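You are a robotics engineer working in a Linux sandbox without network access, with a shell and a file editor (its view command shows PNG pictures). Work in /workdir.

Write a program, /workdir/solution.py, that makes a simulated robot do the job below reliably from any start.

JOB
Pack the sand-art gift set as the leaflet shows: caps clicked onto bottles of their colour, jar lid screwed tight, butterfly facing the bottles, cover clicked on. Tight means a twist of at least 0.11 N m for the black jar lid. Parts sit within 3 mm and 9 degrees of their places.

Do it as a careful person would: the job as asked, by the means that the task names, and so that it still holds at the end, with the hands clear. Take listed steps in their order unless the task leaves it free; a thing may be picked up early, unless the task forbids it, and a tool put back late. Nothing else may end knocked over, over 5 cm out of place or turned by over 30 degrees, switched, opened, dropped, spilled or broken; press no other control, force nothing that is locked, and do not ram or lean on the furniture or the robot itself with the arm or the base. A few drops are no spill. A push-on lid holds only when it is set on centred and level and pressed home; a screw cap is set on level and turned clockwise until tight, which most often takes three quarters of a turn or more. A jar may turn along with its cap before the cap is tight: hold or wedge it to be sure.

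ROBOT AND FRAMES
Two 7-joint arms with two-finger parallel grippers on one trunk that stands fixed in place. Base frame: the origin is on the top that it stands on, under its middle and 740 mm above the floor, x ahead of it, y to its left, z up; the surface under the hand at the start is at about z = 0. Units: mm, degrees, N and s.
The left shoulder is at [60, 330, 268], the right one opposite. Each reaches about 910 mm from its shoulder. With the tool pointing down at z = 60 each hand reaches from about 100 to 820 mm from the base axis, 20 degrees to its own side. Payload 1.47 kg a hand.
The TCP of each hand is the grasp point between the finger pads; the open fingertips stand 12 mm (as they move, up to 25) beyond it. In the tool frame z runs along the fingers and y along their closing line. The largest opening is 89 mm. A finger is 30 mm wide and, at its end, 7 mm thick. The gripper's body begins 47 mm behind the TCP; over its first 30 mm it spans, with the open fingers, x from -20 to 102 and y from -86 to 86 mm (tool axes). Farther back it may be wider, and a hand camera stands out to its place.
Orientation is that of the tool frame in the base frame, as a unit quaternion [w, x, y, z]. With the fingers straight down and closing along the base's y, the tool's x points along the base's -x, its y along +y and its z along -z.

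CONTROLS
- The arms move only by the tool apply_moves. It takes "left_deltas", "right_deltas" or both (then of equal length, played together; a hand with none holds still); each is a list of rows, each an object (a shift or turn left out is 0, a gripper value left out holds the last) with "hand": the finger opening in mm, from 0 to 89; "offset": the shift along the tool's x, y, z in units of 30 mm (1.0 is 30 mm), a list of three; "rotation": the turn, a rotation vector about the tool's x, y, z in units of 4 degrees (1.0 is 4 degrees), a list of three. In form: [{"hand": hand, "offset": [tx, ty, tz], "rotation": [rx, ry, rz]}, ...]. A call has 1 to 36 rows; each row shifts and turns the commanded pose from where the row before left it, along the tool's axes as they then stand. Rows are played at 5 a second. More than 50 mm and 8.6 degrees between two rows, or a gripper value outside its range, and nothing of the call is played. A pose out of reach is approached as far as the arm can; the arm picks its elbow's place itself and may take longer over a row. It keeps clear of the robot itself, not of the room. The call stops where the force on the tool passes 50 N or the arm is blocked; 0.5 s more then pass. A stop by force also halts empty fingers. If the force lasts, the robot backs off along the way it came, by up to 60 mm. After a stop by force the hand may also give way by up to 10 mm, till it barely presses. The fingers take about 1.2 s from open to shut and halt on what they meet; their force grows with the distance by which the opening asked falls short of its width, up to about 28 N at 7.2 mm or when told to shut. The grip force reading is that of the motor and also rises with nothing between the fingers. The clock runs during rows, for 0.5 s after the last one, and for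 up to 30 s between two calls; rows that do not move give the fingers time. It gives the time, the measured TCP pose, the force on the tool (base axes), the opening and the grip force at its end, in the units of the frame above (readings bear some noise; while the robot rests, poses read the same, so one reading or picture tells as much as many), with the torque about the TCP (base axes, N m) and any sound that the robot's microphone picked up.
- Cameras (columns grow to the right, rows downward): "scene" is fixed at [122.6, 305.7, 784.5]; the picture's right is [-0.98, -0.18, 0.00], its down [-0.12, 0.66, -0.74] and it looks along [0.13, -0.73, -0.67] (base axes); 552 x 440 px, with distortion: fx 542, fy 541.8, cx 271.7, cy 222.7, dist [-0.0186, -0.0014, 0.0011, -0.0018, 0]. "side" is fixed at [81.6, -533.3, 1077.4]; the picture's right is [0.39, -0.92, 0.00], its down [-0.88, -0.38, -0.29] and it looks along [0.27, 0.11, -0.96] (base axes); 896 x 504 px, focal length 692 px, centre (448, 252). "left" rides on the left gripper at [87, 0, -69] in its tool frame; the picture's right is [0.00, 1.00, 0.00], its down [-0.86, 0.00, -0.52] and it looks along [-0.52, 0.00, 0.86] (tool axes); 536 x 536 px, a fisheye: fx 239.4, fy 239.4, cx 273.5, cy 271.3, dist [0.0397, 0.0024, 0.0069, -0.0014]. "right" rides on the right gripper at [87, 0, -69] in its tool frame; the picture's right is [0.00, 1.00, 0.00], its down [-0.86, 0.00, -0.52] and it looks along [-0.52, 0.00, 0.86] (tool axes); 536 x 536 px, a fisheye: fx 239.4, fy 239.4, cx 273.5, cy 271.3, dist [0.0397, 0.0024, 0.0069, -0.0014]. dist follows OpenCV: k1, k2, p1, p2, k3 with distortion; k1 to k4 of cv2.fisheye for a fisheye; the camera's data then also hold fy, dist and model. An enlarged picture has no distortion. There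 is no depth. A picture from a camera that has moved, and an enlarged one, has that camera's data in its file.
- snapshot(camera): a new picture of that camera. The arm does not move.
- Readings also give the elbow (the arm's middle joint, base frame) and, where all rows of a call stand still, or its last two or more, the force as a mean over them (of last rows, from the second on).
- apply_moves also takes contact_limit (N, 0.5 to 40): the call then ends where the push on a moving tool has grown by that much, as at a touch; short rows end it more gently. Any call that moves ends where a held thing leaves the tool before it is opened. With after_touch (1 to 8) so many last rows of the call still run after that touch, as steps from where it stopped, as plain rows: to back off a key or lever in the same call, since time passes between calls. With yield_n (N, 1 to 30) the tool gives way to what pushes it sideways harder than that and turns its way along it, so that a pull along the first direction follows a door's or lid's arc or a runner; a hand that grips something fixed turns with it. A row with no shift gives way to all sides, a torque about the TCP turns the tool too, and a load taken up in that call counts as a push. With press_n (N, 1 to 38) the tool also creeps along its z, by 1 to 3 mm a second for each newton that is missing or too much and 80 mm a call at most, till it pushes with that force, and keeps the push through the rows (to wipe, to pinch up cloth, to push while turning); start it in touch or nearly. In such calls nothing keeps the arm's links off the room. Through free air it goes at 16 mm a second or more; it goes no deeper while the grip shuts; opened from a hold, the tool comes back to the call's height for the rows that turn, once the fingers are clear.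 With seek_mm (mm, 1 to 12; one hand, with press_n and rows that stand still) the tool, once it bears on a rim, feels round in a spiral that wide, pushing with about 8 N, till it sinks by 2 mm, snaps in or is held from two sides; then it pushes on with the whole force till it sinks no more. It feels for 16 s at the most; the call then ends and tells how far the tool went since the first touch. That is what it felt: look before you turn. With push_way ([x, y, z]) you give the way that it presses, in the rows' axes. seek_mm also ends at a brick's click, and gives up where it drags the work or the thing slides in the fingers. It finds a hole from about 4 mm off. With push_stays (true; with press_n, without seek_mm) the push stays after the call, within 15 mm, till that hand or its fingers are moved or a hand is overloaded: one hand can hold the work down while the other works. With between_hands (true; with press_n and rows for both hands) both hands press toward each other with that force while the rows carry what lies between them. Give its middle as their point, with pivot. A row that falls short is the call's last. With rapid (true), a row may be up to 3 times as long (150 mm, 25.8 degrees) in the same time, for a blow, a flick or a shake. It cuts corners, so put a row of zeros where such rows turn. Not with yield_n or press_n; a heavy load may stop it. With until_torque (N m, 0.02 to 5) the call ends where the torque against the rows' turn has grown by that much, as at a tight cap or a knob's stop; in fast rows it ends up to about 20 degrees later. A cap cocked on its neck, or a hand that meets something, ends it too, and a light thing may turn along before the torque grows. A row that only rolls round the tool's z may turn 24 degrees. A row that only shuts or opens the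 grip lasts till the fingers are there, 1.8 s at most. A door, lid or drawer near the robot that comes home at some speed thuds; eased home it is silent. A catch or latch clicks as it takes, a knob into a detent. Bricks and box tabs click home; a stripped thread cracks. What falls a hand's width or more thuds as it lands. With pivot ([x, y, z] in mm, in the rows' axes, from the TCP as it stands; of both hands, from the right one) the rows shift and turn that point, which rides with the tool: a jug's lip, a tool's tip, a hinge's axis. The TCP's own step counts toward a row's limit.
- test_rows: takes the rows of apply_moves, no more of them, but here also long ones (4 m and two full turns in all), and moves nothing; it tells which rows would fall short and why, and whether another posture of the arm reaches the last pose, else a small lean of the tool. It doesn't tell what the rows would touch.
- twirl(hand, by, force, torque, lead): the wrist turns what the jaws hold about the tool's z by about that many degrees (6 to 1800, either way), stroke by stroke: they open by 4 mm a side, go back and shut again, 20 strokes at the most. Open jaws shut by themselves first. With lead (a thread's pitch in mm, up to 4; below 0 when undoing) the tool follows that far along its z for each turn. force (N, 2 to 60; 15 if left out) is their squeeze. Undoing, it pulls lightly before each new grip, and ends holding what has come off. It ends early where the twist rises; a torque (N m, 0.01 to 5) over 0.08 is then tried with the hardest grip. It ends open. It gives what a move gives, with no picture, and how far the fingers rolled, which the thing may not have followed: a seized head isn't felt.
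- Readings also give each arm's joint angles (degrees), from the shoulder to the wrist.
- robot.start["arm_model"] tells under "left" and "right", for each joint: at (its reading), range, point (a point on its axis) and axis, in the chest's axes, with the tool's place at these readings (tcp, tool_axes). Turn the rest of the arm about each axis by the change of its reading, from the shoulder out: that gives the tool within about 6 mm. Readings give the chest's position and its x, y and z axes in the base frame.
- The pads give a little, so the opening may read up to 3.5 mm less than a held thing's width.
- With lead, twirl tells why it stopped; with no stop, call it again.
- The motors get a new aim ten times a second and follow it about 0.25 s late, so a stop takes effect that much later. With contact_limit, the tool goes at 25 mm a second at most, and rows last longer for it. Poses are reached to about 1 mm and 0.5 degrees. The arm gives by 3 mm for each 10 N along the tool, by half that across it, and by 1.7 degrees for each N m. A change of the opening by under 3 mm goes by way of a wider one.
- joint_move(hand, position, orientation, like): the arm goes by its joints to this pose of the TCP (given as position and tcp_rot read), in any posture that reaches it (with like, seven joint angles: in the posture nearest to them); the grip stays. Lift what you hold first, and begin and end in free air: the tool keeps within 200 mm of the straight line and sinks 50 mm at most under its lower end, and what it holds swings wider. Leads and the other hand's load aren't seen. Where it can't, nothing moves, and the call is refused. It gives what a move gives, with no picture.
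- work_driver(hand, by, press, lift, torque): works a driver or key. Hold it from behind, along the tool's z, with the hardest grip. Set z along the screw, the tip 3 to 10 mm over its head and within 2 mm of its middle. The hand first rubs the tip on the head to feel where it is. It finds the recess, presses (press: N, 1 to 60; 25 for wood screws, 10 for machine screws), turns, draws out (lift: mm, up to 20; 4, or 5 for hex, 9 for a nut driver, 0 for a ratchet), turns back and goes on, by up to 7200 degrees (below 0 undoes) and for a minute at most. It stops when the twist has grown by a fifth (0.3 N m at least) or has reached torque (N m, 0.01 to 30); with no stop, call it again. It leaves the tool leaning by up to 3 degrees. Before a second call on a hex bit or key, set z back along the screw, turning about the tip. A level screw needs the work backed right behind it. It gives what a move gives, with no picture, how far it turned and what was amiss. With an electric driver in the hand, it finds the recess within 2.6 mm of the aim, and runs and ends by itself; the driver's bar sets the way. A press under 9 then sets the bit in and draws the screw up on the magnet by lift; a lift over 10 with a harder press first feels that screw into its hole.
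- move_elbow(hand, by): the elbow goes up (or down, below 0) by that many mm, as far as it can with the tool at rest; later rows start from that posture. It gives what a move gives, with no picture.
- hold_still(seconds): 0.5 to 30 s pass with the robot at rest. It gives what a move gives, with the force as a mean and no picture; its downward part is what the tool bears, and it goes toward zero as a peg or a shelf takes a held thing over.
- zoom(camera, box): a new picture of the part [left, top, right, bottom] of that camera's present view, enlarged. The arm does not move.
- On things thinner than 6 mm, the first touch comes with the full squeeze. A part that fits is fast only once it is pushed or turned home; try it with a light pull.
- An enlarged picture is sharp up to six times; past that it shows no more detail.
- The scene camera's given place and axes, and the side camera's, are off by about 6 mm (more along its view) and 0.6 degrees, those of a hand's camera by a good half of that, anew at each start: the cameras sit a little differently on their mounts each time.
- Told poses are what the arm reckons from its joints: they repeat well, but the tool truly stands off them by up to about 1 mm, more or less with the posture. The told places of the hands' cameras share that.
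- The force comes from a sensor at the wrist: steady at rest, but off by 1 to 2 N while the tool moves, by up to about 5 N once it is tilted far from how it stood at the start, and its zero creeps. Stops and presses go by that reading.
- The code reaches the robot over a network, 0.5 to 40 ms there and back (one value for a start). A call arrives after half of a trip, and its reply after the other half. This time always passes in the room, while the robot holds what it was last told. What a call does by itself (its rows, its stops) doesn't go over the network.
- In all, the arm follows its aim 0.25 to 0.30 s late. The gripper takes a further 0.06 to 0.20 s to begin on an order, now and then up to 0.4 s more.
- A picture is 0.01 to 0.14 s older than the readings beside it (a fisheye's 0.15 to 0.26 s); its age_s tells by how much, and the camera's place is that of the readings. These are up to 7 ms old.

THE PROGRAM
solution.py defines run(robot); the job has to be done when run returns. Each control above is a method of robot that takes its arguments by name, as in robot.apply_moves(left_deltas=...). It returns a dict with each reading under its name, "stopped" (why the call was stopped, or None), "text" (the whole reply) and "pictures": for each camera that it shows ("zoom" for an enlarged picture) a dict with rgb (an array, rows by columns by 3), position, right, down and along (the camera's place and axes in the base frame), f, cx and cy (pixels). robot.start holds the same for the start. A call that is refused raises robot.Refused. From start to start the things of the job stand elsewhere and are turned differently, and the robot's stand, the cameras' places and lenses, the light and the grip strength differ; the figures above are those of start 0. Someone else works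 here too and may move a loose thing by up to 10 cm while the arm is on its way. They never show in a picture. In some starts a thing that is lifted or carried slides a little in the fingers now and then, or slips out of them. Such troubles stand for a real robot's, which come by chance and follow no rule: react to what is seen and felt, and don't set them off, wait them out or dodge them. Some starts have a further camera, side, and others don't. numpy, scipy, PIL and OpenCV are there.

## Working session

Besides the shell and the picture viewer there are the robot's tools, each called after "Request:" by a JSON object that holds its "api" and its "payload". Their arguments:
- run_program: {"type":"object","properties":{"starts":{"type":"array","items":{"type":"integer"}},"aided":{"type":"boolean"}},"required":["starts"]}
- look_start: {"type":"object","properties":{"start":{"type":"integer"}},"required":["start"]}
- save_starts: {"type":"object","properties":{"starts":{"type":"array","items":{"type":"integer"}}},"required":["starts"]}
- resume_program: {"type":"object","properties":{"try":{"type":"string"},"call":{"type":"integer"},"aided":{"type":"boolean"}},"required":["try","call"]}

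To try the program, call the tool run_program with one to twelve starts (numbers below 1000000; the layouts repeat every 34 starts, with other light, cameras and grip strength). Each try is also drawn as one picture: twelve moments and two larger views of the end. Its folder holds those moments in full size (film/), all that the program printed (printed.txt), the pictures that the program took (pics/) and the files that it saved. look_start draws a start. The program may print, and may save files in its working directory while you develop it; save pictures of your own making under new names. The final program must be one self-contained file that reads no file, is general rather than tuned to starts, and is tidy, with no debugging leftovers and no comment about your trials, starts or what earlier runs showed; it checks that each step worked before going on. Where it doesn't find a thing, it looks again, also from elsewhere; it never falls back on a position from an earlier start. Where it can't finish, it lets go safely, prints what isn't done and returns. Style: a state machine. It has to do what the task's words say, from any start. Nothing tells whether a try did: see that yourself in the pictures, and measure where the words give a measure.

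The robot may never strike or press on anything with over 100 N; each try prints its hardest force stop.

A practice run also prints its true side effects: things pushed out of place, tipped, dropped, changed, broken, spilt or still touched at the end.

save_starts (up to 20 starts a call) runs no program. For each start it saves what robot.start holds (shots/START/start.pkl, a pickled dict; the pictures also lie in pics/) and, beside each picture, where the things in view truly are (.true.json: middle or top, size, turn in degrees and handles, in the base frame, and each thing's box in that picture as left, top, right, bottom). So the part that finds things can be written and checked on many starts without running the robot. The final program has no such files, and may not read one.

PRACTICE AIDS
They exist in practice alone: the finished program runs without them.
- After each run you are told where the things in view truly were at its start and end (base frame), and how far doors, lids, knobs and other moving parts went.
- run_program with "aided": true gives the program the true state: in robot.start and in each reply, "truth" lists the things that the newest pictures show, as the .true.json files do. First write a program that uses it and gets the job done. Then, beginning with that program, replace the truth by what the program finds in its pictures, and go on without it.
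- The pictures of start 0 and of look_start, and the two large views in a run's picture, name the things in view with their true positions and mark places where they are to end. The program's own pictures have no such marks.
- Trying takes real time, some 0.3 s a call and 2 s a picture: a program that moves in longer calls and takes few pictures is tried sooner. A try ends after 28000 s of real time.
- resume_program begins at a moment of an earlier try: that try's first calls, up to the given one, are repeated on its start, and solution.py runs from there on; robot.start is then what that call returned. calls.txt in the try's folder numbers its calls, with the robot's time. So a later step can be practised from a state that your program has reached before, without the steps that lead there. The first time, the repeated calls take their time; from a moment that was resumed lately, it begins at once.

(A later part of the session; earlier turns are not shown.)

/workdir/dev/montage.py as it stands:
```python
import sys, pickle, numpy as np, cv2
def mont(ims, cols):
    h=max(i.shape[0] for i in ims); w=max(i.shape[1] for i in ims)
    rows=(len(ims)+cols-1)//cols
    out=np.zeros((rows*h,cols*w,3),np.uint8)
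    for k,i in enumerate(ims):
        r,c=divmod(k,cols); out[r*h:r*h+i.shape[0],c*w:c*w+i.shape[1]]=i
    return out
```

```bash
cd /workdir && cat src/65_world.py src/70_scout.py
```

```text
# ---------------------------------------------------------------- what is known of the parts


class Part:
    """A piece of the set. Its seat is a pose in the tray's frame, or in that of the part it goes on."""

    def __init__(self, name, shape, paint, seat, host=None):
        self.name, self.shape, self.paint, self.seat, self.host = name, shape, paint, Pose(seat), host
        self.packed = self.fastened = self.staged = False
        self.tries, self.not_at = 0, []
        self.move_to(None)

    def move_to(self, pose, exact=False):
        self.pose, self.exact, self.solids = pose, exact, self.shape.solids(pose) if pose else []

    @property
    def middle(self):
        return self.pose.at(self.shape.middle)


def gift_set():
    """The parts in the leaflet's order."""
    def well(name, z=WELL_FLOOR):
        return (*WELLS[name][:2], z)

    bottles = [Part(f"{colour} bottle", BOTTLE, colour, well(colour)) for colour in COLOURS]
    caps = [Part(f"{host.paint} cap", CAP, host.paint, (0, 0, 44), host) for host in bottles]
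    jar = Part("jar", JAR, "gold", well("jar"))
    return [*bottles, *caps, jar, Part("lid", LID, "black", (0, 0, 34), jar),
            Part("funnel", FUNNEL, "orange", well("funnel", TRAY_TOP - 14)),
            Part("tube", TUBE, "sticks", well("tube")), Part("brush", BRUSH, "teal", well("brush")),
            Part("card", CARD, "lime", (56, 0, WELL_FLOOR)), Part("cover", COVER, "purple", (0, 0, WELL_FLOOR))]


class World:
    """The room, the parts and the arms, and the moves that the working arm can make among them."""

    def __init__(self, room, parts, arm, idle_arm):
        self.room, self.parts, self.arm, self.idle_arm = room, parts, arm, idle_arm
        self.surveyed = False

    def obstacles(self, *ignored):
        """What stands on the ground. Till a survey is complete, the parts may be anywhere."""
        parts = [solid for part in self.parts if part not in ignored for solid in part.solids]
        unknown = [] if self.surveyed else [self.room.work_area]
        return self.room.furniture + parts + unknown + self.idle_arm.solids()

    def space(self, carried=None, hold=None):
        load = load_balls(carried.shape, hold.pose) if hold else ()
        return Space(self.arm.side, self.room.grounds + self.obstacles(carried), self.arm.width, load)

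    def go_to(self, posture, carried=None, hold=None):
        self.arm.travel(posture, self.space(carried, hold), self.room.tray.at((-80, 20, 260)))

    def seat(self, part):
        frame = self.room.tray if part.host is None else Pose(part.host.pose.p, self.room.tray.R)
        return frame @ part.seat

    def off_seat(self, part):
        """How far a part is from its seat: sideways, upward and in degrees."""
        seat = self.seat(part)
        shift = part.pose.p - seat.p
        turned = min(np.linalg.norm(turn_of(part.pose.R @ twin.R.T)) for twin in part.shape.twins(seat, 2))
        return np.linalg.norm(shift[:2]), shift[2], turned

    def source(self, part, spare=SPARE_OPENINGS[0]):
        return Site(self.arm.side, part.shape, part.shape.twins(part.pose, 1.5 * spare), self.room.supports,
                    self.obstacles(part), spare=spare)

    def skewed_source(self, part, spare):
        """For a part in a tight corner: the fingers close askew, and turn it or pinch it as it lies."""
        skews = [(pose, 1.5 * abs(skew)) for skew in (-36, -24, -12, 12, 24, 36)
                 for pose in part.shape.twins(nudged(part.shape, part.pose, np.append(np.zeros(5), skew)), 10)]
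        poses, costs = zip(*skews)
        return Site(self.arm.side, part.shape, poses, self.room.supports, self.obstacles(part), np.array(costs),
                    spare, part.solids)

    def home(self, part):
        grounds = self.room.grounds + (part.host.solids if part.host else [])
        return Site(self.arm.side, part.shape, part.shape.twins(self.seat(part)), grounds,
                    self.obstacles(part, part.host))

    def stage(self, part, tilt):
        """Roomy places to leave the part at this tilt; if lying, then handy to be stood up."""
        solids, poses, costs = self.obstacles(part), [], []
        space = Space(self.arm.side, self.room.grounds + solids, 40)
        for (spot, cost), yaw in product(free_spots(self.room, solids, part.pose.p), range(0, 360, 30)):
            pose = resting(part.shape, spot, spin(2, yaw) @ spin(1, tilt))
            poses += part.shape.twins(pose, 180) if tilt else [pose]
            if tilt > 45:
                righting = Pose(spot + 45 * UP, tool_axes(yaw, 55))
                cost += min(space.best_posture(righting, READY)[1], 100)
                cost += 5 * max(15 - space.hand_gap([righting])[0], 0)
            costs += [cost] * (len(poses) - len(costs))
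        if not poses:
            raise Trouble(f"no room to put the {part.name} down")
        return Site(self.arm.side, part.shape, poses, self.room.grounds, solids, np.array(costs) - min(costs))

    def best_from(self, source, part):
        """The best move from the source: to the part's seat, or to where it is easier to take."""
        shape, tilt = part.shape, part.pose.tilt
        holds = [hold for hold in shape.holds if shape.can_seat(hold)]
        best = best_move(holds, source, self.home(part)) if part.host is None or tilt < 10 else None
        best, least = (best._replace(seats=True), best.cost) if best else (None, np.inf)
        goals = [(50, 0)] + [(80, shape.lean)] * (tilt > shape.lean > 0)
        goals += [(150 if rest > tilt - 15 else 100, rest) for rest in shape.rests[1:] if rest < tilt + 15]
        for extra, goal in goals:
            extra += 300 * (part.staged and abs(goal - tilt) < 15)
            move = best_move(shape.holds, source, self.stage(part, goal)) if least > extra + 80 else None
            if move and move.cost + extra < least:
                best, least = move, move.cost + extra
        return best

    def rescue(self, part):
        """A move that gets a part out of a tight corner."""
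        stage = self.stage(part, min(part.shape.rests, key=lambda tilt: abs(tilt - part.pose.tilt)))
        moves = [best_move(part.shape.holds, self.skewed_source(part, spare), stage) for spare in (7.0, 13.0)]
        return min(filter(None, moves), key=lambda move: move.cost, default=None)

    def plan(self, part):
        for spare in SPARE_OPENINGS:
            move = self.best_from(self.source(part, spare), part)
            if move:
                return move
        return self.rescue(part)

    def doubtful(self, part, move):
        """A part whose place is known only roughly, and which the move passes narrowly or which may bar it."""
        for other in self.parts:
            if other is not part and other.pose and not other.exact:
                if move is None:
                    if other.solids[-1].distance(part.middle) < 80:
                        return other
                    continue
                tools = [station.tool + lift * UP for station in (move.take, move.put) for lift in (0, 20, 40)]
                if Space(self.arm.side, other.solids, move.take.opening).hand_gap(tools).min() < 11:
                    return other
        return None

    def plan_put(self, part, hold, may_seat):
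        """The rest of a move for a part that is in the hand already."""
        if may_seat and part.shape.can_seat(hold):
            station = self.home(part).best_station(hold)
            if station:
                return Move(hold, None, station, station.cost, True)
        for tilt in part.shape.rests:
            station = self.stage(part, tilt).best_station(hold)
            if station:
                return Move(hold, None, station, station.cost, False)
        raise Trouble(f"no way to put the {part.name} down")

    def viewpoint(self, target, eyes, costs):
        """The best posture in which the arm's camera looks at the target from one of the eyes."""
        space, rolls = self.space(), np.arange(0, 360, 20)
        tools = [tool_for_view(eye, target, roll) for eye in eyes for roll in rolls]
        costs = np.repeat(costs, len(rolls)) + 0.5 * angle_between([tool.axis for tool in tools], -UP)
        gaps = space.hand_gap(tools)
        costs = np.where(gaps > TRAVEL_MARGIN + 4, costs + np.maximum(35 - gaps, 0), np.inf)
        best, least = None, np.inf
        for i in np.argsort(costs):
            if costs[i] + 12 >= least:
                break
            posture, cost = space.best_posture(tools[i], self.arm.q)
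            if cost + costs[i] < least:
                best, least = posture, cost + costs[i]
        if best is None:
            raise Trouble("no place to look from")
        return best

    def look_from(self, target, eyes, costs):
        self.go_to(self.viewpoint(target, eyes, costs))
        self.arm.rest()

    def close_views(self, part, count):
        """Enlarged views of the part from sides that differ."""
        shape, middle = part.shape, part.middle
        bearings, slopes = np.array(list(product(range(0, 360, 30), (20, 32, 44)))).T
        eyes = middle + (150 + shape.size) * (spin(2, bearings) @ spin(1, slopes))[..., 2]
        points, solids = part.pose.at(shape.skin.points[::5]), self.obstacles(part)
        costs = np.array([-200 * in_sight(eye, points, solids).mean() for eye in eyes]) - 1.5 * slopes
        views = []
        for _ in range(count):
            self.look_from(middle, eyes, costs)
            views.append(self.arm.zoom(middle, shape.size + 24))
            costs += 3 * np.maximum(55 - angle_between(eyes - middle, views[-1].pose.p - middle), 0)
        return views


def tool_for_view(eye, target, roll):
    """The tool's pose in which the camera sees the target from the eye, a little above the fingers."""
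    along = unit(target - eye)
    down = unit(heading(roll) - along * (heading(roll) @ along))
    return Pose(eye, np.column_stack([np.cross(down, along), down, along]) @ spin(0, -15)) @ CAMERA_MOUNT.inverse()
# ---------------------------------------------------------------- keeping track of the parts

LOOKOUTS = np.array([  # the camera's place and what it looks at, in the tray's frame
    [(-40, 0, 330), (0, 0, 0)], [(-60, 210, 330), (-20, 240, 0)], [(-190, 280, 310), (-240, 290, 0)],
    [(-170, 50, 310), (-230, 40, 0)], [(-200, -200, 310), (-290, -220, 0)],
    [(-40, -210, 310), (-30, -220, 0)], [(110, -255, 300), (170, -270, 0)]], float)
TRAY_LOOKOUTS = np.array([*([80 * heading(bearing) + 230 * UP, TRAY_TOP * UP] for bearing in (250, 180, 110)),
                          *LOOKOUTS[[0, 1, 3, 5]]])
LEVELS = (0, MAT_TOP, WELL_FLOOR, TRAY_TOP)


class Scout:
    """Finds the parts with the working arm's camera."""

    def __init__(self, world):
        self.world, self.arm, self.white, self.surveys = world, world.arm, None, 0

    def go_to_lookout(self, eye, target):
        shifts = np.array(list(product((0, 40), (0, 40), (0, 30))))
        tray = self.world.room.tray
        self.world.look_from(tray.at(target), tray.at(eye + shifts), np.linalg.norm(shifts, axis=1))

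    def tray_views(self, lookouts):
        views = []
        for eye, target in lookouts:
            self.go_to_lookout(eye, target)
            views.append(self.arm.zoom(self.world.room.tray.at(TRAY_TOP * UP), 115))
        return views

    def evidence(self, views):
        return [Evidence(view, self.white) for view in views]

    def finder(self, part, evidence):
        others = [(other.paint, solid) for other in self.world.parts
                  if other is not part and (other is not part.host or other.paint == part.paint)
                  for solid in (other.solids[:1] if other.shape is COVER else other.solids)]
        return Finder(part, evidence, self.world.room.painted + others, self.world.room)

    def screens(self, part):
        """What may hide the part's edges."""
        others = [solid for other in self.world.parts if other is not part for solid in other.solids]
        return self.world.room.furniture + [self.world.room.mat] + others

    def survey(self):
        """Looks over the whole work place, each time from other places, and finds the loose parts anew."""
        room, loose = self.world.room, [part for part in self.world.parts if not part.packed]
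        shift, views = 45 * heading(100 * self.surveys) * (self.surveys > 0), []
        self.surveys += 1
        for eye, target in LOOKOUTS:
            self.go_to_lookout(eye + shift, target)
            views.append(self.arm.snapshot())
            self.world.surveyed = False
        for part in loose:
            part.move_to(None)
        self.white = white_point(views, room)
        evidence, grid = self.evidence(views), room.tray.at(level_grid((-400, -335), (280, 400), 0, 5))
        for kind in (Slab, Turned):
            offers = [(part, match) for part in loose if isinstance(part.shape, kind)
                      for match in self.offers(part, evidence, grid)]
            for part, match in share_out(offers).items() if offers else ():
                part.move_to(match.pose)
        self.world.surveyed = True

    def offers(self, part, evidence, grid):
        """Where the part may be. A place counts for little once a close look has not found it there."""
        finder = self.finder(part, evidence)
        matches = finder.search(grid, 10, 2)
        if part.host is None or part.host.packed:
            matches.append(finder.match(self.world.seat(part)))
        for match in matches:
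            middle = match.pose.at(part.shape.middle)
            misses = sum(np.linalg.norm(middle - place) < 20 for place in part.not_at)
            if match.share > 0.05:
                yield match._replace(score=match.score * 0.1 ** misses)

    def inspect(self, part):
        """Pins the part's pose down from close by. Tells whether it is there."""
        shape, screens, ground = part.shape, self.screens(part), self.world.room.tray.p[2]
        views = self.world.close_views(part, 2)
        finder = self.finder(part, self.evidence(views))
        matches = finder.search(part.middle * [1, 1, 0] + level_grid((-24, -24), (24, 24), 0, 4), 1, 4)
        fits = [fit_pose(views, shape, guess, ANY_WAY, screens, reach)
                for guess in [part.pose] + [match.pose for match in matches] for reach in (5, 2.2)]
        pose, edges = max(fits, key=lambda fit: fit[1] + finder.match(fit[0]).share)
        paint = finder.match(pose).share
        note("inspect", part, pose, edges=edges, paint=paint)
        if edges < 0.3 or paint < 0.05 or edges + paint < 0.7:
            part.not_at.append(part.middle)
            return False
        at_rest = settled(shape, pose, ground)
        if at_rest:
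            pose = fit_pose(views, shape, at_rest, ON_LEVEL, screens, 2.2)[0]
        part.move_to(pose, exact=True)
        note("settled", part, pose)
        return True

    def refit(self, part, spread):
        """The part's pose as it shows from where the hand stands; None if it is not there."""
        self.arm.rest()
        view = self.arm.zoom(part.middle, part.shape.size + 18)
        pose, edges = fit_pose([view], part.shape, part.pose, spread, self.screens(part), 3.5)
        paint = self.finder(part, self.evidence([view])).match(pose).share
        note("refit", part, pose, edges=edges, paint=paint, shift=pose.at(part.shape.middle) - part.middle)
        return None if paint < 0 and edges + paint < 0.4 else pose if edges > 0.35 else part.pose

    def gone(self, parts, views):
        """Those of the parts that the views show not to be where they were."""
        evidence = self.evidence(views)
        shares = [self.finder(part, evidence).improve(part.middle, part.pose.R, part.pose.tilt < 1).share
                  for part in parts]
        note("gone", None, None, shares={part.name: round(float(share), 2) for part, share in zip(parts, shares)})
        return [part for part, share in zip(parts, shares) if share < -0.25]

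    def in_hand(self, part, hold, view):
        """The hold as the view shows it: the part may have slid down, or swung between the fingers."""
        down = unit(-UP @ view.tool.R * [1, 0, 1])
        pads = Pose((0, 0, fingertip(hold.width) - 7))

        def slid(x):
            shift = x[0] * down + x[1] * np.cross(Y, down) + x[2] * Y
            return (pads + shift) @ Pose((0, 0, 0), spin(1, x[3]) @ spin(0, x[4])) @ pads.inverse() @ hold.pose

        def fit(guess, spread, reach):
            x, share = fit_edges([view], part.shape, lambda x, _: view.tool @ slid(guess + x), spread, reach)
            return share, guess + x

        unmoved = fit(np.zeros(5), [0.4, 0.4, 0.2, 0.4, 0.3], 1.8)[0]
        share, x = max((fit(np.array([slide, 0, 0, swing, 0]), [3, 0.4, 0.2, 3, 0.3], 4)
                        for slide, swing in product((0, 6, 12), (0, -14, 14))),
                       key=lambda found: found[0] - 0.01 * abs(found[1][3]))
        note("in hand", part, view.tool @ hold.pose, unmoved=unmoved, share=share, x=x)
        return hold._replace(pose=slid(x)) if share - 0.01 * abs(x[3]) > unmoved + 0.15 else hold

    def seat_shift(self, part, hold, view):
        """How far the part's seat shows off its reckoned place, as the arm stands."""
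        screens = self.screens(part.host or part) + part.shape.solids(view.tool @ hold.pose)
        screens = [solid for solid in screens if solid is not self.world.room.insert]
        shape, pose = (part.host.shape, part.host.pose) if part.host else (TrayTop(), self.world.room.tray)
        x, share = fit_edges([view], shape, lambda x, _: pose + (*x, 0), [1, 1], 2.5, solids=screens)
        note("seat", None, None, share=share, x=x)
        return np.append(x, 0) * (share > 0.35)


def settled(shape, pose, ground):
    """The pose at rest on something level, if it is nearly that."""
    tilt = min(shape.rests, key=lambda rest: abs(rest - pose.tilt))
    axis = spin(2, np.degrees(np.arctan2(pose.axis[1], pose.axis[0]))) @ spin(1, tilt) @ UP
    middle, R = pose.at(shape.middle), shortest_turn(pose.axis, axis) @ pose.R
    rests = [resting(shape, np.append(middle[:2], ground + level), R) for level in LEVELS]
    nearest = min(rests, key=lambda rest: abs(rest.at(shape.middle)[2] - middle[2]))
    return nearest if abs(tilt - pose.tilt) < 11 and abs(nearest.at(shape.middle)[2] - middle[2]) < 3 else None
```

```bash
cd /workdir && cat src/80_job.py; cat dev/log.py; cat dev/build.py
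```

```text
# ---------------------------------------------------------------- the job

State = Enum("State", "FIND_TRAY CALIBRATE SURVEY CHOOSE AUDIT INSPECT PLAN APPROACH TAKE CARRY SET_DOWN INSERT "
                      "CLICK RELEASE SCREW CHECK RECOVER FINISH DONE")
PARKED = np.array([-45, -10, 0, 110, 0, 80, -135.0])
MOST_TRIES, MOST_TROUBLES = 10, 8
ENTRY_DEPTH = {CAP: 9, LID: 8}  # how far a part goes down over its host; the others go into the tray
LOOSE_HEIGHT = {CAP: 3, LID: 4, COVER: 3}  # how far it stands above its seat till it is fastened
CLICK_FORCES = {CAP: (14, 19), COVER: (14, 22, 30, 38)}
TIGHTENING_TWISTS = (0.19, 0.19, 0.19, 0.17, 0.16, 0.15, 0.14)
FROM_ABOVE = Hold(Pose((0, 0, fingertip(40.4) + 1.5), DOWN).inverse(), 40.4, 0)


class Job:
    """The state machine. Each state is a method that does one step, checks it and names the next state."""

    def __init__(self, robot):
        self.robot, self.arm, self.idle_arm = robot, Arm(robot, "right"), Arm(robot, "left")
        self.parts, self.world, self.scout = gift_set(), None, None
        self.part = self.move = self.hold = None
        self.state, self.troubles, self.audited = State.FIND_TRAY, 0, False

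    def run(self):
        while self.state is not State.DONE:
            note("state", self.part, None, state=self.state.name)
            try:
                self.state = getattr(self, self.state.name.lower())()
            except (Trouble, self.robot.Refused) as trouble:
                print(f"{self.state.name}, {self.part.name if self.part else 'start'}: {trouble}")
                self.troubles += 1
                self.state = (State.DONE if self.state is State.FINISH else
                              State.RECOVER if self.troubles < MOST_TROUBLES else State.FINISH)
        left = [part.name for part in self.parts if not part.packed]
        print("Not done: " + ", ".join(left) if left else "The gift set is packed.")

    # ---- getting to know the place

    def find_tray(self):
        views = [self.arm.first_view, self.idle_arm.first_view]
        for shift in (-120, -120, 360, None):
            score, tray = max(map(spot_tray, views), key=lambda pair: pair[0])
            note("tray", None, tray, score=score)
            if score > 0.45:
                self.world = World(Room(tray), self.parts, self.arm, self.idle_arm)
                self.scout = Scout(self.world)
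                return State.CALIBRATE
            if shift:
                self.idle_arm.line(self.idle_arm.aim + shift * Y, contact_limit=8)
                self.idle_arm.rest()
                views = [self.idle_arm.snapshot()]
        print("The tray is nowhere to be seen.")
        return State.DONE

    def calibrate(self):
        """Parks the idle arm, and measures the tray's place and how the camera sits on the working hand."""
        World(self.world.room, self.parts, self.idle_arm, self.arm).go_to(PARKED)
        self.arm.grip(0)
        views = self.scout.tray_views(TRAY_LOOKOUTS)
        mount_error, tray, share = calibrate(views, spot_tray(views[1])[1])
        note("calibrated", None, tray, share=share, error=mount_error)
        if share < 0.4:
            raise Trouble("the tray's holes do not show clearly")
        self.arm.mount_error, self.world.room = mount_error, Room(tray)
        return State.SURVEY

    def survey(self):
        self.arm.grip(0)
        for _ in range(3):
            self.scout.survey()
            note("survey", None, None, parts=self.parts)
            if all(part.pose for part in self.parts):
                break
        return State.CHOOSE

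    def choose(self):
        part = next((part for part in self.parts if not part.packed), None)
        if part is not self.part:
            self.part, self.troubles = part, 0
        if part is None or part.tries >= MOST_TRIES:
            return State.FINISH
        if part.pose is None:
            raise Trouble("not found")
        return State.AUDIT if part.shape is COVER and not self.audited else State.INSPECT

    def audit(self):
        """Makes sure that everything is still in its place before the cover goes on."""
        missing = self.scout.gone([part for part in self.parts if part.packed], self.scout.tray_views(TRAY_LOOKOUTS[:3]))
        for part in missing:
            part.packed = False
        self.audited = True
        return State.CHOOSE

    # ---- taking a part

    def inspect(self):
        part = self.part
        part.tries += 1
        if not self.scout.inspect(part):
            raise Trouble("not where it was seen")
        if part.host is None or part.host.packed:
            sideways, above, turned = self.world.off_seat(part)
            if sideways < 2.5 and turned < 7 and above < LOOSE_HEIGHT.get(part.shape, 0) + 2.5:
                if part.shape not in LOOSE_HEIGHT or part.fastened and above < 1.5:
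                    return self.packed()
                if part.shape is LID:
                    return State.SCREW
        return State.PLAN

    def plan(self):
        """Chooses a move, and looks closely at the parts that the hand will pass narrowly."""
        for _ in self.parts:
            self.move = self.world.plan(self.part)
            doubtful = self.world.doubtful(self.part, self.move)
            note("plan", self.part, None, move=self.move, doubtful=doubtful and doubtful.name)
            if doubtful is None:
                break
            if not self.scout.inspect(doubtful):
                raise Trouble(f"the {doubtful.name} is not where it was seen")
        if self.move is None:
            raise Trouble("no way to take it")
        return State.APPROACH

    def approach(self):
        """Goes to just above the part, and makes sure that it and its neighbours have not been moved."""
        part, take = self.part, self.move.take
        self.arm.grip(take.opening)
        self.world.go_to(take.posture)
        pose = self.scout.refit(part, SLIGHTLY)
        if pose is None:
            raise Trouble("no longer there")
        near = [other for other in self.parts if other.pose and other is not part and not other.packed
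                and np.linalg.norm(other.middle - part.middle) < 220]
        for other in self.scout.gone(near, [self.arm.snapshot()]) if near and self.troubles < 3 else ():
            raise Trouble(f"the {other.name} is no longer there")
        self.move = self.move._replace(take=take._replace(tool=pose @ part.pose.inverse() @ take.tool))
        part.move_to(pose, exact=True)
        return State.TAKE

    def take(self):
        take = self.move.take
        self.grasp(take.tool, self.move.hold)
        self.hold = self.move.hold
        self.arm.line(take.tool + take.lift * UP, 12)
        self.check_hold()
        return State.CARRY

    def grasp(self, tool, hold):
        self.arm.place(tool + 36 * UP)
        if self.arm.lower(tool, 7, step=5) > 2.5:
            raise Trouble("the fingers met something on their way down")
        self.arm.grip(0)
        self.arm.rest()
        note("grasp", self.part, tool @ hold.pose, width=self.arm.width, wanted=hold.width, force=self.arm.force)
        if not -4 < self.arm.width - hold.width < 3 or self.arm.width < 2:
            self.arm.grip(hold.width + SPARE_OPENINGS[1])
            raise Trouble("the fingers did not close on it")

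    def is_held(self):
        return self.hold is not None and self.arm.width > max(self.hold.width - 5, 2)

    def check_hold(self):
        self.arm.rest()
        if not self.is_held():
            raise Trouble("it slipped out of the fingers")

    # ---- putting it down

    def look_at_hold(self):
        """Measures how the part sits in the fingers, in a view that also shows what is below it."""
        self.check_hold()
        middle = (self.arm.pose @ self.hold.pose).at(self.part.shape.middle)
        view = self.arm.zoom(middle - 10 * UP, self.part.shape.size + 28)
        self.hold = self.scout.in_hand(self.part, self.hold, view)
        return view

    def put_pose(self):
        return self.move.put.part @ self.hold.pose.inverse()

    def carry(self):
        self.world.go_to(self.move.put.posture, self.part, self.hold)
        self.look_at_hold()
        change = self.move.put.tool.inverse() @ self.put_pose()
        if np.linalg.norm(change.p) > 5 or np.linalg.norm(turn_of(change.R)) > 5:
            print(f"The {self.part.name} has slid in the fingers.")
            self.move = self.world.plan_put(self.part, self.hold, self.move.seats)
            return State.CARRY
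        return State.INSERT if self.move.seats else State.SET_DOWN

    def set_down(self):
        part, tool = self.part, self.put_pose()
        self.arm.place(tool + 20 * UP)
        if self.arm.lower(tool + -5 * UP, 3, step=2) > 17:
            raise Trouble("something is in the way")
        pose = self.move.put.part
        if pose.tilt <= part.shape.lean + 1:
            pose = Pose(np.append(pose.p[:2], self.world.room.floor(pose.p)), shortest_turn(pose.axis, UP) @ pose.R)
        part.move_to(pose)
        part.staged = True
        return State.RELEASE

    def insert(self):
        """Lines the part up just above its seat and lowers it in; feels for the way in if it bears on the rim."""
        part, arm = self.part, self.arm
        hover = (ENTRY_DEPTH.get(part.shape, TRAY_TOP - WELL_FLOOR) + 7) * UP
        arm.place(self.put_pose() + hover)
        view = self.look_at_hold()
        tool = self.put_pose() + self.scout.seat_shift(part, self.hold, view)
        arm.place(tool + hover)
        arm.tare()
        allowed = LOOSE_HEIGHT.get(part.shape, 1) + 2.5
        short = arm.lower(tool + -4 * UP, 6, step=2.5) - 4
        note("insert", part, arm.pose @ self.hold.pose, short=short, force=arm.force - arm.free_force, sounds=arm.sounds)
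        if short > allowed:
            arm.press(10, seek_mm=4)
            short = arm.pose.p[2] - tool.p[2]
            note("seek", part, arm.pose @ self.hold.pose, short=short, text=arm.stopped)
            arm.ease()
        self.check_hold()
        if short > allowed:
            raise Trouble("it does not go in")
        part.move_to(self.move.put.part + LOOSE_HEIGHT[LID] * (part.shape is LID) * UP, exact=True)
        return State.CLICK if part.shape in CLICK_FORCES else State.RELEASE

    def click(self):
        """Presses a cap or the cover home, harder till it is heard to click."""
        for force in CLICK_FORCES[self.part.shape]:
            self.arm.press(force)
            note("click", self.part, self.arm.pose @ self.hold.pose, force=self.arm.force - self.arm.free_force, sounds=self.arm.sounds)
            self.part.fastened = "snap" in self.arm.sounds or "click" in self.arm.sounds
            if self.part.fastened:
                break
        self.arm.ease()
        return State.RELEASE

    def release(self):
        self.let_go(self.move.put)
        if not self.move.seats:
            return State.CHOOSE
        return State.SCREW if self.part.shape is LID else State.CHECK

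    def let_go(self, station):
        self.arm.grip(station.opening)
        self.hold, self.arm.sounds = None, ""
        if self.arm.width < station.opening - 3:
            self.arm.rest()
        if not self.arm.line(self.arm.aim + station.lift * UP, 15):
            raise Trouble("the hand does not come free")

    def screw(self):
        """Turns the lid on in strokes. The hand presses down all the while, so that the jar stays still."""
        lid, arm = self.part, self.arm
        station = self.world.home(lid).best_station(FROM_ABOVE)
        if station is None:
            raise Trouble("no room to turn it")
        arm.grip(station.opening)
        self.world.go_to(station.posture)
        pose = self.scout.refit(lid, SLIGHTLY)
        if pose is None:
            raise Trouble("it is not on the jar")
        arm.tare()
        grip = Pose(pose.p, spin(2, arm.q[6] + 75) @ station.part.R) @ FROM_ABOVE.pose.inverse()
        self.grasp(grip, FROM_ABOVE)
        lowest = self.world.seat(lid).p[2] - pose.p[2]
        for strokes in range(6):
            if self.stroke(grip + max(-1.2 * strokes, lowest) * UP, 10, 0.07, 10):
                break
        force = 19
        for twist in TIGHTENING_TWISTS:
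            lid.fastened = self.stroke(grip + lowest * UP, force, twist, 4)
            if lid.fastened:
                break
            force += 2 if arm.pose.p[2] > grip.p[2] + lowest - 5 else -3
        lid.move_to(self.world.seat(lid), exact=True)
        self.let_go(station)
        return State.CHECK

    def stroke(self, grip, force, twist, speed):
        """Takes the lid anew and turns it. Tells whether the twist was reached, with the fingers still on it."""
        arm = self.arm
        if np.linalg.norm(turn_of(grip.R.T @ arm.pose.R)) + np.linalg.norm(grip.p - arm.pose.p) > 2:
            arm.grip(FROM_ABOVE.width + SPARE_OPENINGS[0])
            arm.aim = arm.pose
            arm.line(grip)
            arm.grip(0)
        arm.press(force, [{}] * 3 + [{"rotation": [0, 0, speed / 4]}] * 15, until_torque=twist)
        reached = "torque" in str(arm.stopped) and arm.pose.p[2] > grip.p[2] - 13
        note("stroke", None, None, press=force, until=twist, turned=turn_of(grip.R.T @ arm.pose.R)[2], twist=arm.torque[2], force=arm.force, dz=arm.pose.p - grip.p, q7=arm.q[6], reached=reached)
        arm.ease()
        return reached

    def check(self):
        """Looks whether the part sits at its seat. In doubt, it is inspected from all sides."""
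        part = self.part
        pose = self.scout.refit(part, IN_SEAT)
        if pose is None or pose is part.pose or part.shape in LOOSE_HEIGHT and not part.fastened:
            return State.INSPECT
        part.move_to(pose, exact=True)
        sideways, above, turned = self.world.off_seat(part)
        return self.packed() if sideways < 2.2 and abs(above) < 1.5 and turned < 6 else State.INSPECT

    def packed(self):
        part = self.part
        part.move_to(self.world.seat(part), exact=True)
        part.packed = True
        note("packed", part, part.pose)
        return State.CHOOSE

    # ---- when something goes wrong, and the end

    def recover(self):
        """Backs away upward. What is still in the hand is put down, and then everything is looked at again."""
        if self.world.room.floor(self.arm.pose.p) + 150 > self.arm.pose.p[2]:
            self.arm.line(self.arm.aim + 45 * UP, 8, contact_limit=10)
        if self.is_held():
            self.move = self.world.plan_put(self.part, self.hold, False)
            return State.CARRY
        self.hold = None
        return State.SURVEY if self.arm.mount_error.any() else State.CALIBRATE

    def finish(self):
        """Lets go of whatever is in the hand, low down, and takes the hand clear."""
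        if self.is_held():
            self.arm.lower(self.arm.aim + -self.arm.aim.p[2] * UP, 4)
            self.arm.grip(self.hold.width + SPARE_OPENINGS[0])
            self.arm.line(self.arm.aim + 60 * UP)
        self.scout.go_to_lookout(*LOOKOUTS[3])
        return State.DONE


def run(robot):
    Job(robot).run()
import pickle, time, traceback
np.set_printoptions(precision=2,suppress=True,linewidth=200)
SHOTS=[]; LOG=open('log.txt','w'); SPY=None; T0=time.process_time()
def key(n):
    w=n.split(); return w[0]+' '+w[-1] if w[-1] in('bottle','cap') else 'card' if 'card' in n else w[-1]
class Spy:
    def __init__(s,robot): s.robot=robot; s.truth={}; s.n=0; s.pics=0; s.state=''; s.note(robot.start)
    def note(s,r):
        for t in r.get('truth') or []: s.truth[key(t['name'])]=dict(t,at=s.n)
        if 'right_position' in r: s.last=r
    def __getattr__(s,n):
        a=getattr(s.robot,n)
        if n in('start','Refused'): return a
        def f(**k):
            s.n+=1
            try: r=a(**k)
            except s.robot.Refused as e: s.n-=REFUSED_UNCOUNTED; log(f'    !! {n} refused: {e}'); raise
            s.note(r)
            if r.get('heard'): log(f'    !! heard {r["heard"]} in {n}')
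            if r.get('stopped') and 'changed by as much' not in r['stopped']: log(f'    !! {n} stopped: {r["stopped"][:260]}')
            if n in('zoom','snapshot'):
                c=k['camera']; s.pics+=1; pic=dict(list(r['pictures'].values())[0]); pic['rgb']=cv2.imencode('.png',pic['rgb'])[1]
                SHOTS.append(dict(tag=s.state,n=s.n,pic=pic,p=s.last[c+'_position'],width=s.last[c+'_gripper_width'],truth=r.get('truth')))
            return r
        return f
def log(s): LOG.write(s+'\n'); LOG.flush()
def fmt(v):
    if isinstance(v,(float,np.floating)): return f'{v:.2f}'
    if isinstance(v,Move): return f"c{v.cost:.0f} h{v.hold.cost:.0f} w{v.hold.width:.0f} p{angle_between(v.hold.pose.axis,-UP):.0f} t{angle_between(v.take.tool.axis,-UP):.0f}/{angle_between(v.put.tool.axis,-UP):.0f} r{v.take.cost:.0f}/{v.put.cost:.0f} lift{v.take.lift:.0f}/{v.put.lift:.0f} open{v.take.opening:.0f} {'seat' if v.seats else 'stage%.0f'%v.put.part.tilt+str((v.put.part.p-JOB.world.room.tray.p).round())}"
    return str(v)
def versus(part,pose):
    t=SPY.truth.get(part.name)
    if not t: return ''
    c=pose.at(part.shape.middle if part.shape is not COVER else (0,0,51.5))
    return f" err{(c-t['centre']).round(1)} tilt {pose.tilt:.0f}/{t['tilt']}"+('' if SPY.n-t['at']<2 else ' (old)')
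def note(tag,part,pose,**k):
    if tag=='state':
        checkpoint(); SPY.state=k['state']+' '+(part.name if part else ''); log(f"[{SPY.n} p{SPY.pics} t{SPY.last['time_s']:.0f} cpu{time.process_time()-T0:.0f}] {SPY.state}"); return
    if tag=='survey':
        for p in k['parts']:
            if not p.packed: log(f'    {p.name} '+(f'{(p.middle-JOB.world.room.tray.p).round()}'+versus(p,p.pose) if p.pose else 'NOT FOUND'))
        return
    s=f'  {tag}'+(f' {part.name}' if part and not SPY.state.endswith(part.name) else '')
    if pose: s+=versus(part,pose) or f' {pose.p.round(1)} tilt {pose.tilt:.0f}' if part else f' {pose.p} {turn_of(pose.R)}'
    log(s+' '+' '.join(f'{a}={fmt(v)}' for a,v in k.items()))
_print=print
def print(*a): _print(*a); log('>>> '+' '.join(map(str,a)))
import io
REFUSED_UNCOUNTED=1; RESUME=None; PROBE=None; CK={}
SINGLES='BOTTLE CAP JAR LID FUNNEL TUBE BRUSH CARD COVER'.split()
class Out(pickle.Pickler):
    def persistent_id(s,o):
        if o is SPY: return 'SPY'
        if isinstance(o,View): return 'view'
        if isinstance(o,State): return 'state '+o.name
        if isinstance(o,type) and globals().get(o.__name__) is o and o.__module__==Job.__module__: return o.__name__
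        if isinstance(o,(Turned,Slab)): return next(n for n in SINGLES if globals()[n] is o)
class In(pickle.Unpickler):
    def persistent_load(s,n): return s.view if n=='view' else State[n[6:]] if n.startswith('state ') else globals()[n]
def checkpoint():
    b=io.BytesIO(); Out(b).dump(JOB); CK[SPY.n]=b.getvalue()
def restored(run,n):
    import glob
    D=pickle.load(open(glob.glob(f'/workdir/runs/{run}*')[0]+'/saved.pkl','rb')); u=In(io.BytesIO(D['ck'][n])); u.view=D['lens']=View(*D['lens']); SPY.n=n
    global LENS; LENS=None
    return u.load()
def run(robot):
    global SPY,JOB
    SPY=Spy(robot); JOB=restored(*RESUME) if RESUME else Job(SPY)
    lens=JOB.arm.first_view; cam=camera_on(lens.tool,np.zeros(6)).R
    lens=(dict(rgb=lens.rgb.astype(np.uint8),right=cam[:,0],down=cam[:,1],along=cam[:,2],f=lens.focal[0],fy=lens.focal[1],cx=lens.centre[0],cy=lens.centre[1],dist=lens.bend,model='fisheye'),lens.tool.p,89,np.zeros(6))
    try: PROBE(JOB) if PROBE else JOB.run()
    except Exception: log(traceback.format_exc()); raise
    finally:
        w=JOB.world
        pickle.dump(dict(shots=SHOTS,ck=CK,lens=lens,e=JOB.arm.mount_error,tray=(w.room.tray.p,w.room.tray.R),white=JOB.scout.white,poses={p.name:(p.pose.p,p.pose.R,p.packed) for p in JOB.parts if p.pose}),open('saved.pkl','wb'))
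import glob,sys,re
def source(notes=True):
    s='\n\n'.join(open(f).read().rstrip('\n')+'\n' for f in sorted(glob.glob('/workdir/src/*.py')))
    s=s.replace('Rotation\n\n\n# ---','Rotation\n\n# ---',1)
    return s if notes else ''.join(l for l in s.splitlines(True) if not l.lstrip().startswith('note('))
if __name__=='__main__':
    open('/workdir/dev/sol.py','w').write(source()+'\n\ndef note(*a,**k): pass\n')
    if len(sys.argv)>1:
        s=source('final' not in sys.argv)
        for f in sys.argv[1:]:
            if f!='final': s+='\n\n'+open(f).read()
        open('/workdir/solution.py','w').write(s)
```

```bash
cd /workdir && for s in 102 105; do echo "=== $s"; grep -n -E '!!|>>>|plan' runs/029_start$s/log.txt | cut -c1-330 | head -24; done
```

```text
=== 102
28:  plan move=c54 h11 w28 p10 t10/10 r18/8 lift40/50 open38 seat doubtful=cover
31:  plan move=c54 h11 w28 p10 t10/10 r18/8 lift40/50 open38 seat doubtful=None
52:  plan move=c96 h38 w28 p90 t15/0 r18/25 lift40/40 open38 stage90[  58. -248.   26.] doubtful=None
67:  plan move=c146 h28 w28 p40 t50/40 r40/13 lift40/60 open38 seat doubtful=jar
70:  plan move=c146 h28 w28 p40 t50/40 r40/13 lift40/60 open38 seat doubtful=None
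77:    !! joint_move refused: it found no way there; nothing moved
78:    !! joint_move refused: it found no way there; nothing moved
79:    !! joint_move refused: it found no way there; nothing moved
80:    !! joint_move refused: it found no way there; nothing moved
81:>>> CARRY, yellow bottle: the arm does not get there
84:    !! joint_move refused: it found no way there; nothing moved
85:    !! joint_move refused: it found no way there; nothing moved
86:    !! joint_move refused: it found no way there; nothing moved
87:    !! joint_move refused: it found no way there; nothing moved
88:>>> CARRY, yellow bottle: the arm does not get there
91:    !! joint_move refused: it found no way there; nothing moved
92:    !! joint_move refused: it found no way there; nothing moved
93:    !! joint_move refused: it found no way there; nothing moved
94:    !! joint_move refused: it found no way there; nothing moved
95:>>> CARRY, yellow bottle: the arm does not get there
98:    !! joint_move refused: it found no way there; nothing moved
99:    !! joint_move refused: it found no way there; nothing moved
100:    !! joint_move refused: it found no way there; nothing moved
101:    !! joint_move refused: it found no way there; nothing moved
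=== 105
28:  plan move=c184 h28 w28 p40 t50/40 r81/18 lift40/50 open38 seat doubtful=None
30:>>> APPROACH, red bottle: no free way for the arm
55:  plan move=c184 h28 w28 p40 t50/40 r81/18 lift40/50 open38 seat doubtful=None
57:>>> APPROACH, red bottle: no free way for the arm
82:  plan move=c184 h28 w28 p40 t50/40 r81/18 lift40/50 open38 seat doubtful=None
84:>>> APPROACH, red bottle: no free way for the arm
109:  plan move=c184 h28 w28 p40 t50/40 r81/18 lift40/50 open38 seat doubtful=None
111:>>> APPROACH, red bottle: no free way for the arm
136:  plan move=c184 h28 w28 p40 t50/40 r81/18 lift40/50 open38 seat doubtful=None
138:>>> APPROACH, red bottle: no free way for the arm
163:  plan move=c184 h28 w28 p40 t50/40 r81/18 lift40/50 open38 seat doubtful=None
165:>>> APPROACH, red bottle: no free way for the arm
190:  plan move=c184 h28 w28 p40 t50/40 r81/18 lift40/50 open38 seat doubtful=None
192:>>> APPROACH, red bottle: no free way for the arm
217:  plan move=c184 h28 w28 p40 t50/40 r81/18 lift40/50 open38 seat doubtful=None
219:>>> APPROACH, red bottle: no free way for the arm
221:>>> Not done: red bottle, yellow bottle, green bottle, blue bottle, pink bottle, red cap, yellow cap, green cap, blue cap, pink cap, jar, lid, funnel, tube, brush, card, cover
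```

```bash
cd /workdir && for s in 106 112 114 115; do echo "=== $s"; grep -n -E -B1 '>>>' runs/029_start$s/log.txt | cut -c1-260 | head -14; done; cat dev/brief.sh; cat dev/p3.py; cat dev/fake.py; cat dev/truth.py
```

```text
=== 106
53-[100 p25 t139 cpu27] APPROACH yellow bottle
54:>>> APPROACH, yellow bottle: no free way for the arm
--
79-[132 p34 t198 cpu48] APPROACH yellow bottle
80:>>> APPROACH, yellow bottle: no free way for the arm
--
105-[164 p43 t255 cpu69] APPROACH yellow bottle
106:>>> APPROACH, yellow bottle: no free way for the arm
--
131-[195 p52 t311 cpu91] APPROACH yellow bottle
132:>>> APPROACH, yellow bottle: no free way for the arm
--
157-[226 p61 t369 cpu114] APPROACH yellow bottle
158:>>> APPROACH, yellow bottle: no free way for the arm
=== 112
34-[70 p18 t102 cpu21] CARRY red bottle
35:>>> CARRY, red bottle: no free way for the arm
--
37-[71 p18 t107 cpu23] CARRY red bottle
38:>>> CARRY, red bottle: no free way for the arm
--
40-[72 p18 t111 cpu25] CARRY red bottle
41:>>> CARRY, red bottle: no free way for the arm
--
43-[72 p18 t111 cpu27] CARRY red bottle
44:>>> CARRY, red bottle: no free way for the arm
--
46-[72 p18 t111 cpu28] CARRY red bottle
47:>>> CARRY, red bottle: no free way for the arm
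=== 114
30-  refit err[-61.7  29.6  -0. ] tilt 0/0 edges=0.11 paint=-0.60 shift=[ 2.34 -0.27 -0.01]
31:>>> APPROACH, red bottle: no longer there
--
209-  gone shares={'funnel': 0.92, 'tube': 0.28, 'brush': 0.88, 'card': -0.79}
210:>>> APPROACH, yellow cap: the card is no longer there
--
566-[1044 p189 t1354 cpu125] FINISH 
567:>>> The gift set is packed.
=== 115
273-  gone shares={'lid': -0.56, 'funnel': 0.77, 'brush': 0.42}
274:>>> APPROACH, jar: the lid is no longer there
--
292-  gone shares={'lid': -0.51, 'funnel': 0.8, 'brush': 0.57}
293:>>> APPROACH, jar: the lid is no longer there
--
311-  gone shares={'lid': -0.46, 'funnel': 0.82, 'brush': 0.49}
312:>>> APPROACH, jar: the lid is no longer there
--
500-[888 p179 t1078 cpu117] FINISH 
501:>>> The gift set is packed.
#!/bin/bash
# condensed log: drops state lines and survey listings
grep -v -E '^\[|^    [a-z ]+ \[|  gone|  settled' "$@" | cut -c1-190
from lib import *
import time,sol,glob,os
from truth import truth
from fake import Fake
def key(n):
    w=n.split(); return w[0]+' '+w[-1] if w[-1] in('bottle','cap') else 'card' if 'card' in n else w[-1]
KNOWN=pickle.load(open('/workdir/dev/tilted.pkl','rb')) if os.path.exists('/workdir/dev/tilted.pkl') else {}
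def true_pose(t,shape,tray,rng):
    c=np.array(t['centre'],float)
    if t['tilt']<3: return Pose([c[0],c[1],12.2 if c[2]-shape.height/2>6 else 0])
    away=0 if c[0]>tray.p[0] else 180
    if t['tilt']==90: yaw=min((t['yaw']+90,t['yaw']-90),key=lambda y:abs((y-away+180)%360-180))
    elif t['tilt']<40: yaw=away
    else: yaw=away+rng.uniform(-60,60)
    return resting(shape,c*[1,1,0],spin(2,yaw)@spin(1,t['tilt']))
def make(i,rng):
    T=truth(i); c=np.array(T['butterfly card pack']['centre']); tray=Pose([c[0]+145,c[1]-257.5,0]); room=Room(tray)
    parts=gift_set(); rb=Fake(i,vars(sol)); rb.set('left',np.array([-45,-10,0,110,0,80,-135.])); rb.start=dict(rb.st)
    L,R=Arm(rb,'left'),Arm(rb,'right')
    for n,t in T.items():
        for p in parts:
            if p.name==key(n): p.move_to(Pose(*KNOWN[i,p.name]) if (i,p.name) in KNOWN else true_pose(t,p.shape,tray,rng))
    parts[-1].move_to(tray@Pose((5,246,12.2),spin(2,90*(i in(0,8,12,30)))))
    return World(room,parts,R,L),rb
def desc(m):
    return f"c{m.cost:.0f} h{m.hold.cost:.0f} w{m.hold.width:.0f} p{angle_between(m.hold.pose.axis,-UP):.0f} t{angle_between(m.take.tool.axis,-UP):.0f}/{angle_between(m.put.tool.axis,-UP):.0f} r{m.take.cost:.0f}/{m.put.cost:.0f}"
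if __name__=='__main__':
  for i in map(int,sys.argv[1:]):
    rng=np.random.default_rng(i); W,rb=make(i,rng); t00=time.time()
    for p in W.parts:
        for k in range(4):
            if not p.pose: break
            t0=time.time(); rel=(p.middle-W.room.tray.p).round(); how='plain'
            m,home=W.plan(p,W.source(p))
            if not m: m,home=W.plan(p,W.source(p,5.)); how='tight'
            if not m: m=W.rescue(p); how='skew'
            if not m: print(i,p.name,rel,round(p.pose.tilt),'FAIL',round(time.time()-t0,1)); break
            if m.cost>130 or not home or p.pose.tilt>3: print(i,p.name,rel,round(p.pose.tilt),how,'direct' if home else f'stage {m.put.part.tilt:.0f}',desc(m),round(time.time()-t0,1),m.take.posture.round() if m.take.cost>80 else '')
            if home: break
            p.staged+=1; p.move_to(m.put.part if m.put.part.tilt>45 else Pose([*m.put.part.p[:2],W.room.floor(m.put.part.p)]))
        p.move_to(W.seat(p))
    print(i,'time',round(time.time()-t00),flush=True)
"""kinematic stand-in for dry runs"""
import pickle,numpy as np,sys
sys.path.insert(0,'/workdir/dev')
from truth import truth
class Fake:
    class Refused(Exception): pass
    def __init__(s,i,M):
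        s.M=M; s.start=pickle.load(open(f'/workdir/shots/{i}/start.pkl','rb')); s.start['truth']=list(truth(i).values()); s.st=dict(s.start); s.n=0
    def set(s,side,q):
        P=s.M['tool_pose'](side,q); s.st[side+'_joint angles']=list(q); s.st[side+'_position']=list(P.p); s.st[side+'_tcp_rot']=list(np.roll(s.M['Rotation'].from_matrix(P.R).as_quat(),1))
    def joint_move(s,hand,position,orientation,like): s.n+=1; s.set(hand,like); return dict(s.st)
    def hold_still(s,seconds): return dict(s.st)
    def apply_moves(s,**k):
        for side in('left','right'):
            for r in k.get(side+'_deltas',[]):
                if 'hand' in r: s.st[side+'_gripper_width']=r['hand']
                q=s.st[side+'_joint angles']; P=s.M['tool_pose'](side,q)@s.M['Pose'](np.array(r.get('offset',[0,0,0]))*30,s.M['turn'](np.array(r.get('rotation',[0,0,0]))*4.))
                s.set(side,s.M['follow'](side,q,P,1)[0])
        return dict(s.st)
    def snapshot(s,camera): return dict(s.st,pictures={camera:{}})
    def zoom(s,camera,box): return dict(s.st,pictures={'zoom':{}})
import json,glob
def truth(i):
    T={}
    for f in sorted(glob.glob(f'/workdir/shots/{i}/pics/*.true.json')):
        for t in json.load(open(f))['things']: T[t['name']]=t
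    return T
```

```bash
cd /workdir && sed -n 60,86p runs/029_start102/log.txt | cut -c1-220; tail -22 runs/029_start102/calls.txt | cut -c1-420 | head -8; grep -c . runs/029_start102/calls.txt;  grep -h refused runs/0*/log.txt | sort | uniq -c
```

```text
[116 p28 t155 cpu26] SET_DOWN yellow bottle
[119 p28 t160 cpu26] RELEASE yellow bottle
[121 p28 t162 cpu26] CHOOSE yellow bottle
[121 p28 t162 cpu26] INSPECT yellow bottle
  inspect err[-0.   0.3 -0.4] tilt 89/90 edges=0.92 paint=0.86
  settled err[ 0.1  0.3 -0.2] tilt 90/90 
[129 p30 t171 cpu27] PLAN yellow bottle
  plan move=c146 h28 w28 p40 t50/40 r40/13 lift40/60 open38 seat doubtful=jar
  inspect jar err[ 0.2  0.  -0.1] tilt 1/0 edges=0.80 paint=0.72
  settled jar err[ 0.2  0.  -0.1] tilt 0/0 
  plan move=c146 h28 w28 p40 t50/40 r40/13 lift40/60 open38 seat doubtful=None
[135 p32 t182 cpu35] APPROACH yellow bottle
  refit err[ 0.4  0.  -0.2] tilt 90/90 edges=1.00 paint=0.94 shift=[ 0.29 -0.34  0.03]
  gone shares={'red cap': 0.0, 'yellow cap': 0.9, 'green cap': 0.89, 'jar': 0.0, 'lid': 0.96}
[142 p34 t194 cpu36] TAKE yellow bottle
  grasp err[ 0.4  0.  -0.2] tilt 90/90 width=27.60 wanted=28 force=[ 0.5  0.3 -0.1]
[149 p34 t203 cpu36] CARRY yellow bottle
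    !! joint_move refused: it found no way there; nothing moved
    !! joint_move refused: it found no way there; nothing moved
    !! joint_move refused: it found no way there; nothing moved
    !! joint_move refused: it found no way there; nothing moved
>>> CARRY, yellow bottle: the arm does not get there
[150 p34 t206 cpu37] RECOVER yellow bottle
[150 p34 t206 cpu37] CARRY yellow bottle
    !! joint_move refused: it found no way there; nothing moved
    !! joint_move refused: it found no way there; nothing moved
    !! joint_move refused: it found no way there; nothing moved
136 187.1 s apply_moves
137 189.7 s joint_move
138 191.9 s joint_move
139 193.0 s joint_move
140 194.0 s hold_still
141 194.0 s zoom
142 194.2 s snapshot
143 195.2 s apply_moves
157
      2     !! apply_moves refused: row 1 steps farther than a row can; nothing moved
     32     !! joint_move refused: it found no way there; nothing moved
```

```bash
cd /workdir && cat dev/lib.py dev/pics.py; sed -n 125,140p runs/029_start102/calls.txt | cut -c1-400
```

```text
import sys,pickle; sys.path.insert(0,'/workdir/dev')
from sol import *
from montage import mont
np.set_printoptions(precision=2,suppress=True,linewidth=160)
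def load(run):
    D=pickle.load(open(f'/workdir/runs/{run}/saved.pkl','rb'))
    for s in D['shots']:
        s['v']=View(s['pic'],s['p'],s['width'],np.zeros(6)); s['T']={t['name']:t for t in (s['truth'] or [])}
    vs=[s['v'] for s in D['shots'] if s['tag']=='tray']; e,tray,_=calibrate(vs,spot_tray(vs[0])[1])
    e,tray,_=calibrate(vs+[s['v'] for s in D['shots'] if s['tag']=='survey' and s['v'].bend is not None],tray)
    for s in D['shots']: s['v'].pose=camera_on(s['v'].tool,e)
    D['e'],D['pose']=e,tray
    return D
def shape_of(n):
    c=n.split()[0]
    return BOTTLE if 'bottle' in n else CAP if 'cap' in n else LID if 'lid' in n else JAR if 'jar' in n else FUNNEL if 'funnel' in n else TUBE if 'tube' in n else BRUSH
def draw(v,shape,pose,im=None,solids=(),r=16):
    im=v.rgb[:,:,::-1].astype(np.uint8).copy() if im is None else im
    pts=pose.at(shape.edges(pose.local(v.pose.p))[0])
    for u in v.project(pts[v.sees(pts,solids)]): cv2.circle(im,tuple((u*16).round().astype(int)),r,(255,255,0),-1,cv2.LINE_AA,4)
    return im
def plane(v,o,ex,ey,u0,u1,v0,v1,res,step=5,gain=1.):
    U,V=np.meshgrid(np.arange(u0,u1,1/res),np.arange(v1,v0,-1/res))
    im=np.clip(v.colours(v.project(o+U[...,None]*ex+V[...,None]*ey))[:,:,::-1]*gain,0,255).astype(np.uint8).copy()
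    for u in range(int(np.ceil(u0/step))*step,int(u1),step):
        c=int(round((u-u0)*res))
        if u%(2*step)==0: cv2.putText(im,str(u),(c-8,10),0,.35,(255,255,0),1)
        for w in range(int(np.ceil(v0/step))*step,int(v1),step):
            r=int(round((v1-w)*res)); cv2.drawMarker(im,(c,r),(255,255,0),cv2.MARKER_CROSS,3,1)
    for w in range(int(np.ceil(v0/step))*step,int(v1),step):
        if w%(2*step)==0: cv2.putText(im,str(w),(2,int(round((v1-w)*res))+4),0,.35,(255,255,0),1)
    return im
def save(ims,cols,name='a'): cv2.imwrite(f'/workdir/view/{name}.png',mont(ims,cols))
def load2(run):
    D=pickle.load(open(f'/workdir/runs/{run}/saved.pkl','rb')); D['pose']=Pose(*D['tray'])
    for s in D['shots']:
        s['v']=View(s['pic'],s['p'],s['width'],D['e']); s['T']={t['name']:t for t in (s['truth'] or [])}
    return D
def bgr(v): return v.rgb[:,:,::-1].astype(np.uint8).copy()
import glob
def load3(run):
    D=pickle.load(open(glob.glob(f'/workdir/runs/{run}*')[0]+'/saved.pkl','rb')); D['pose']=Pose(*D['tray'])
    for s in D['shots']:
        s['pic']['rgb']=cv2.imdecode(s['pic']['rgb'],1)
        s['v']=View(s['pic'],s['p'],s['width'],D['e']); s['T']={tkey(t['name']):t for t in (s['truth'] or [])}
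    return D
def tkey(n):
    w=n.split(); return w[0]+' '+w[-1] if w[-1] in('bottle','cap') else 'card' if 'card' in n else w[-1]
def label(im,t,size=None):
    if size: im=cv2.resize(im,(size,size),interpolation=cv2.INTER_AREA)
    cv2.putText(im,t,(4,14),0,.45,(0,0,0),3); cv2.putText(im,t,(4,14),0,.45,(255,255,255),1); return im
from lib import *
# usage: pics.py run size cols idx...
D=load3(sys.argv[1]); size=int(sys.argv[2]); ims=[]
for a in sys.argv[4:]:
    idx=[int(a)] if a.lstrip('-').isdigit() else [i for i,s in enumerate(D['shots']) if s['tag'].startswith(a)]
    for i in idx: s=D['shots'][i]; ims.append(label(bgr(s['v']),f"{i} n{s['n']} {s['tag']}",size))
save(ims,int(sys.argv[3])); print(D['white'])
125 166.2 s zoom
126 168.2 s joint_move
127 169.9 s joint_move
128 170.9 s hold_still
129 170.9 s zoom
130 177.1 s joint_move
131 178.1 s hold_still
132 178.1 s zoom
133 180.9 s joint_move
134 181.9 s hold_still
135 181.9 s zoom
136 187.1 s apply_moves
137 189.7 s joint_move
138 191.9 s joint_move
139 193.0 s joint_move
140 194.0 s hold_still
```

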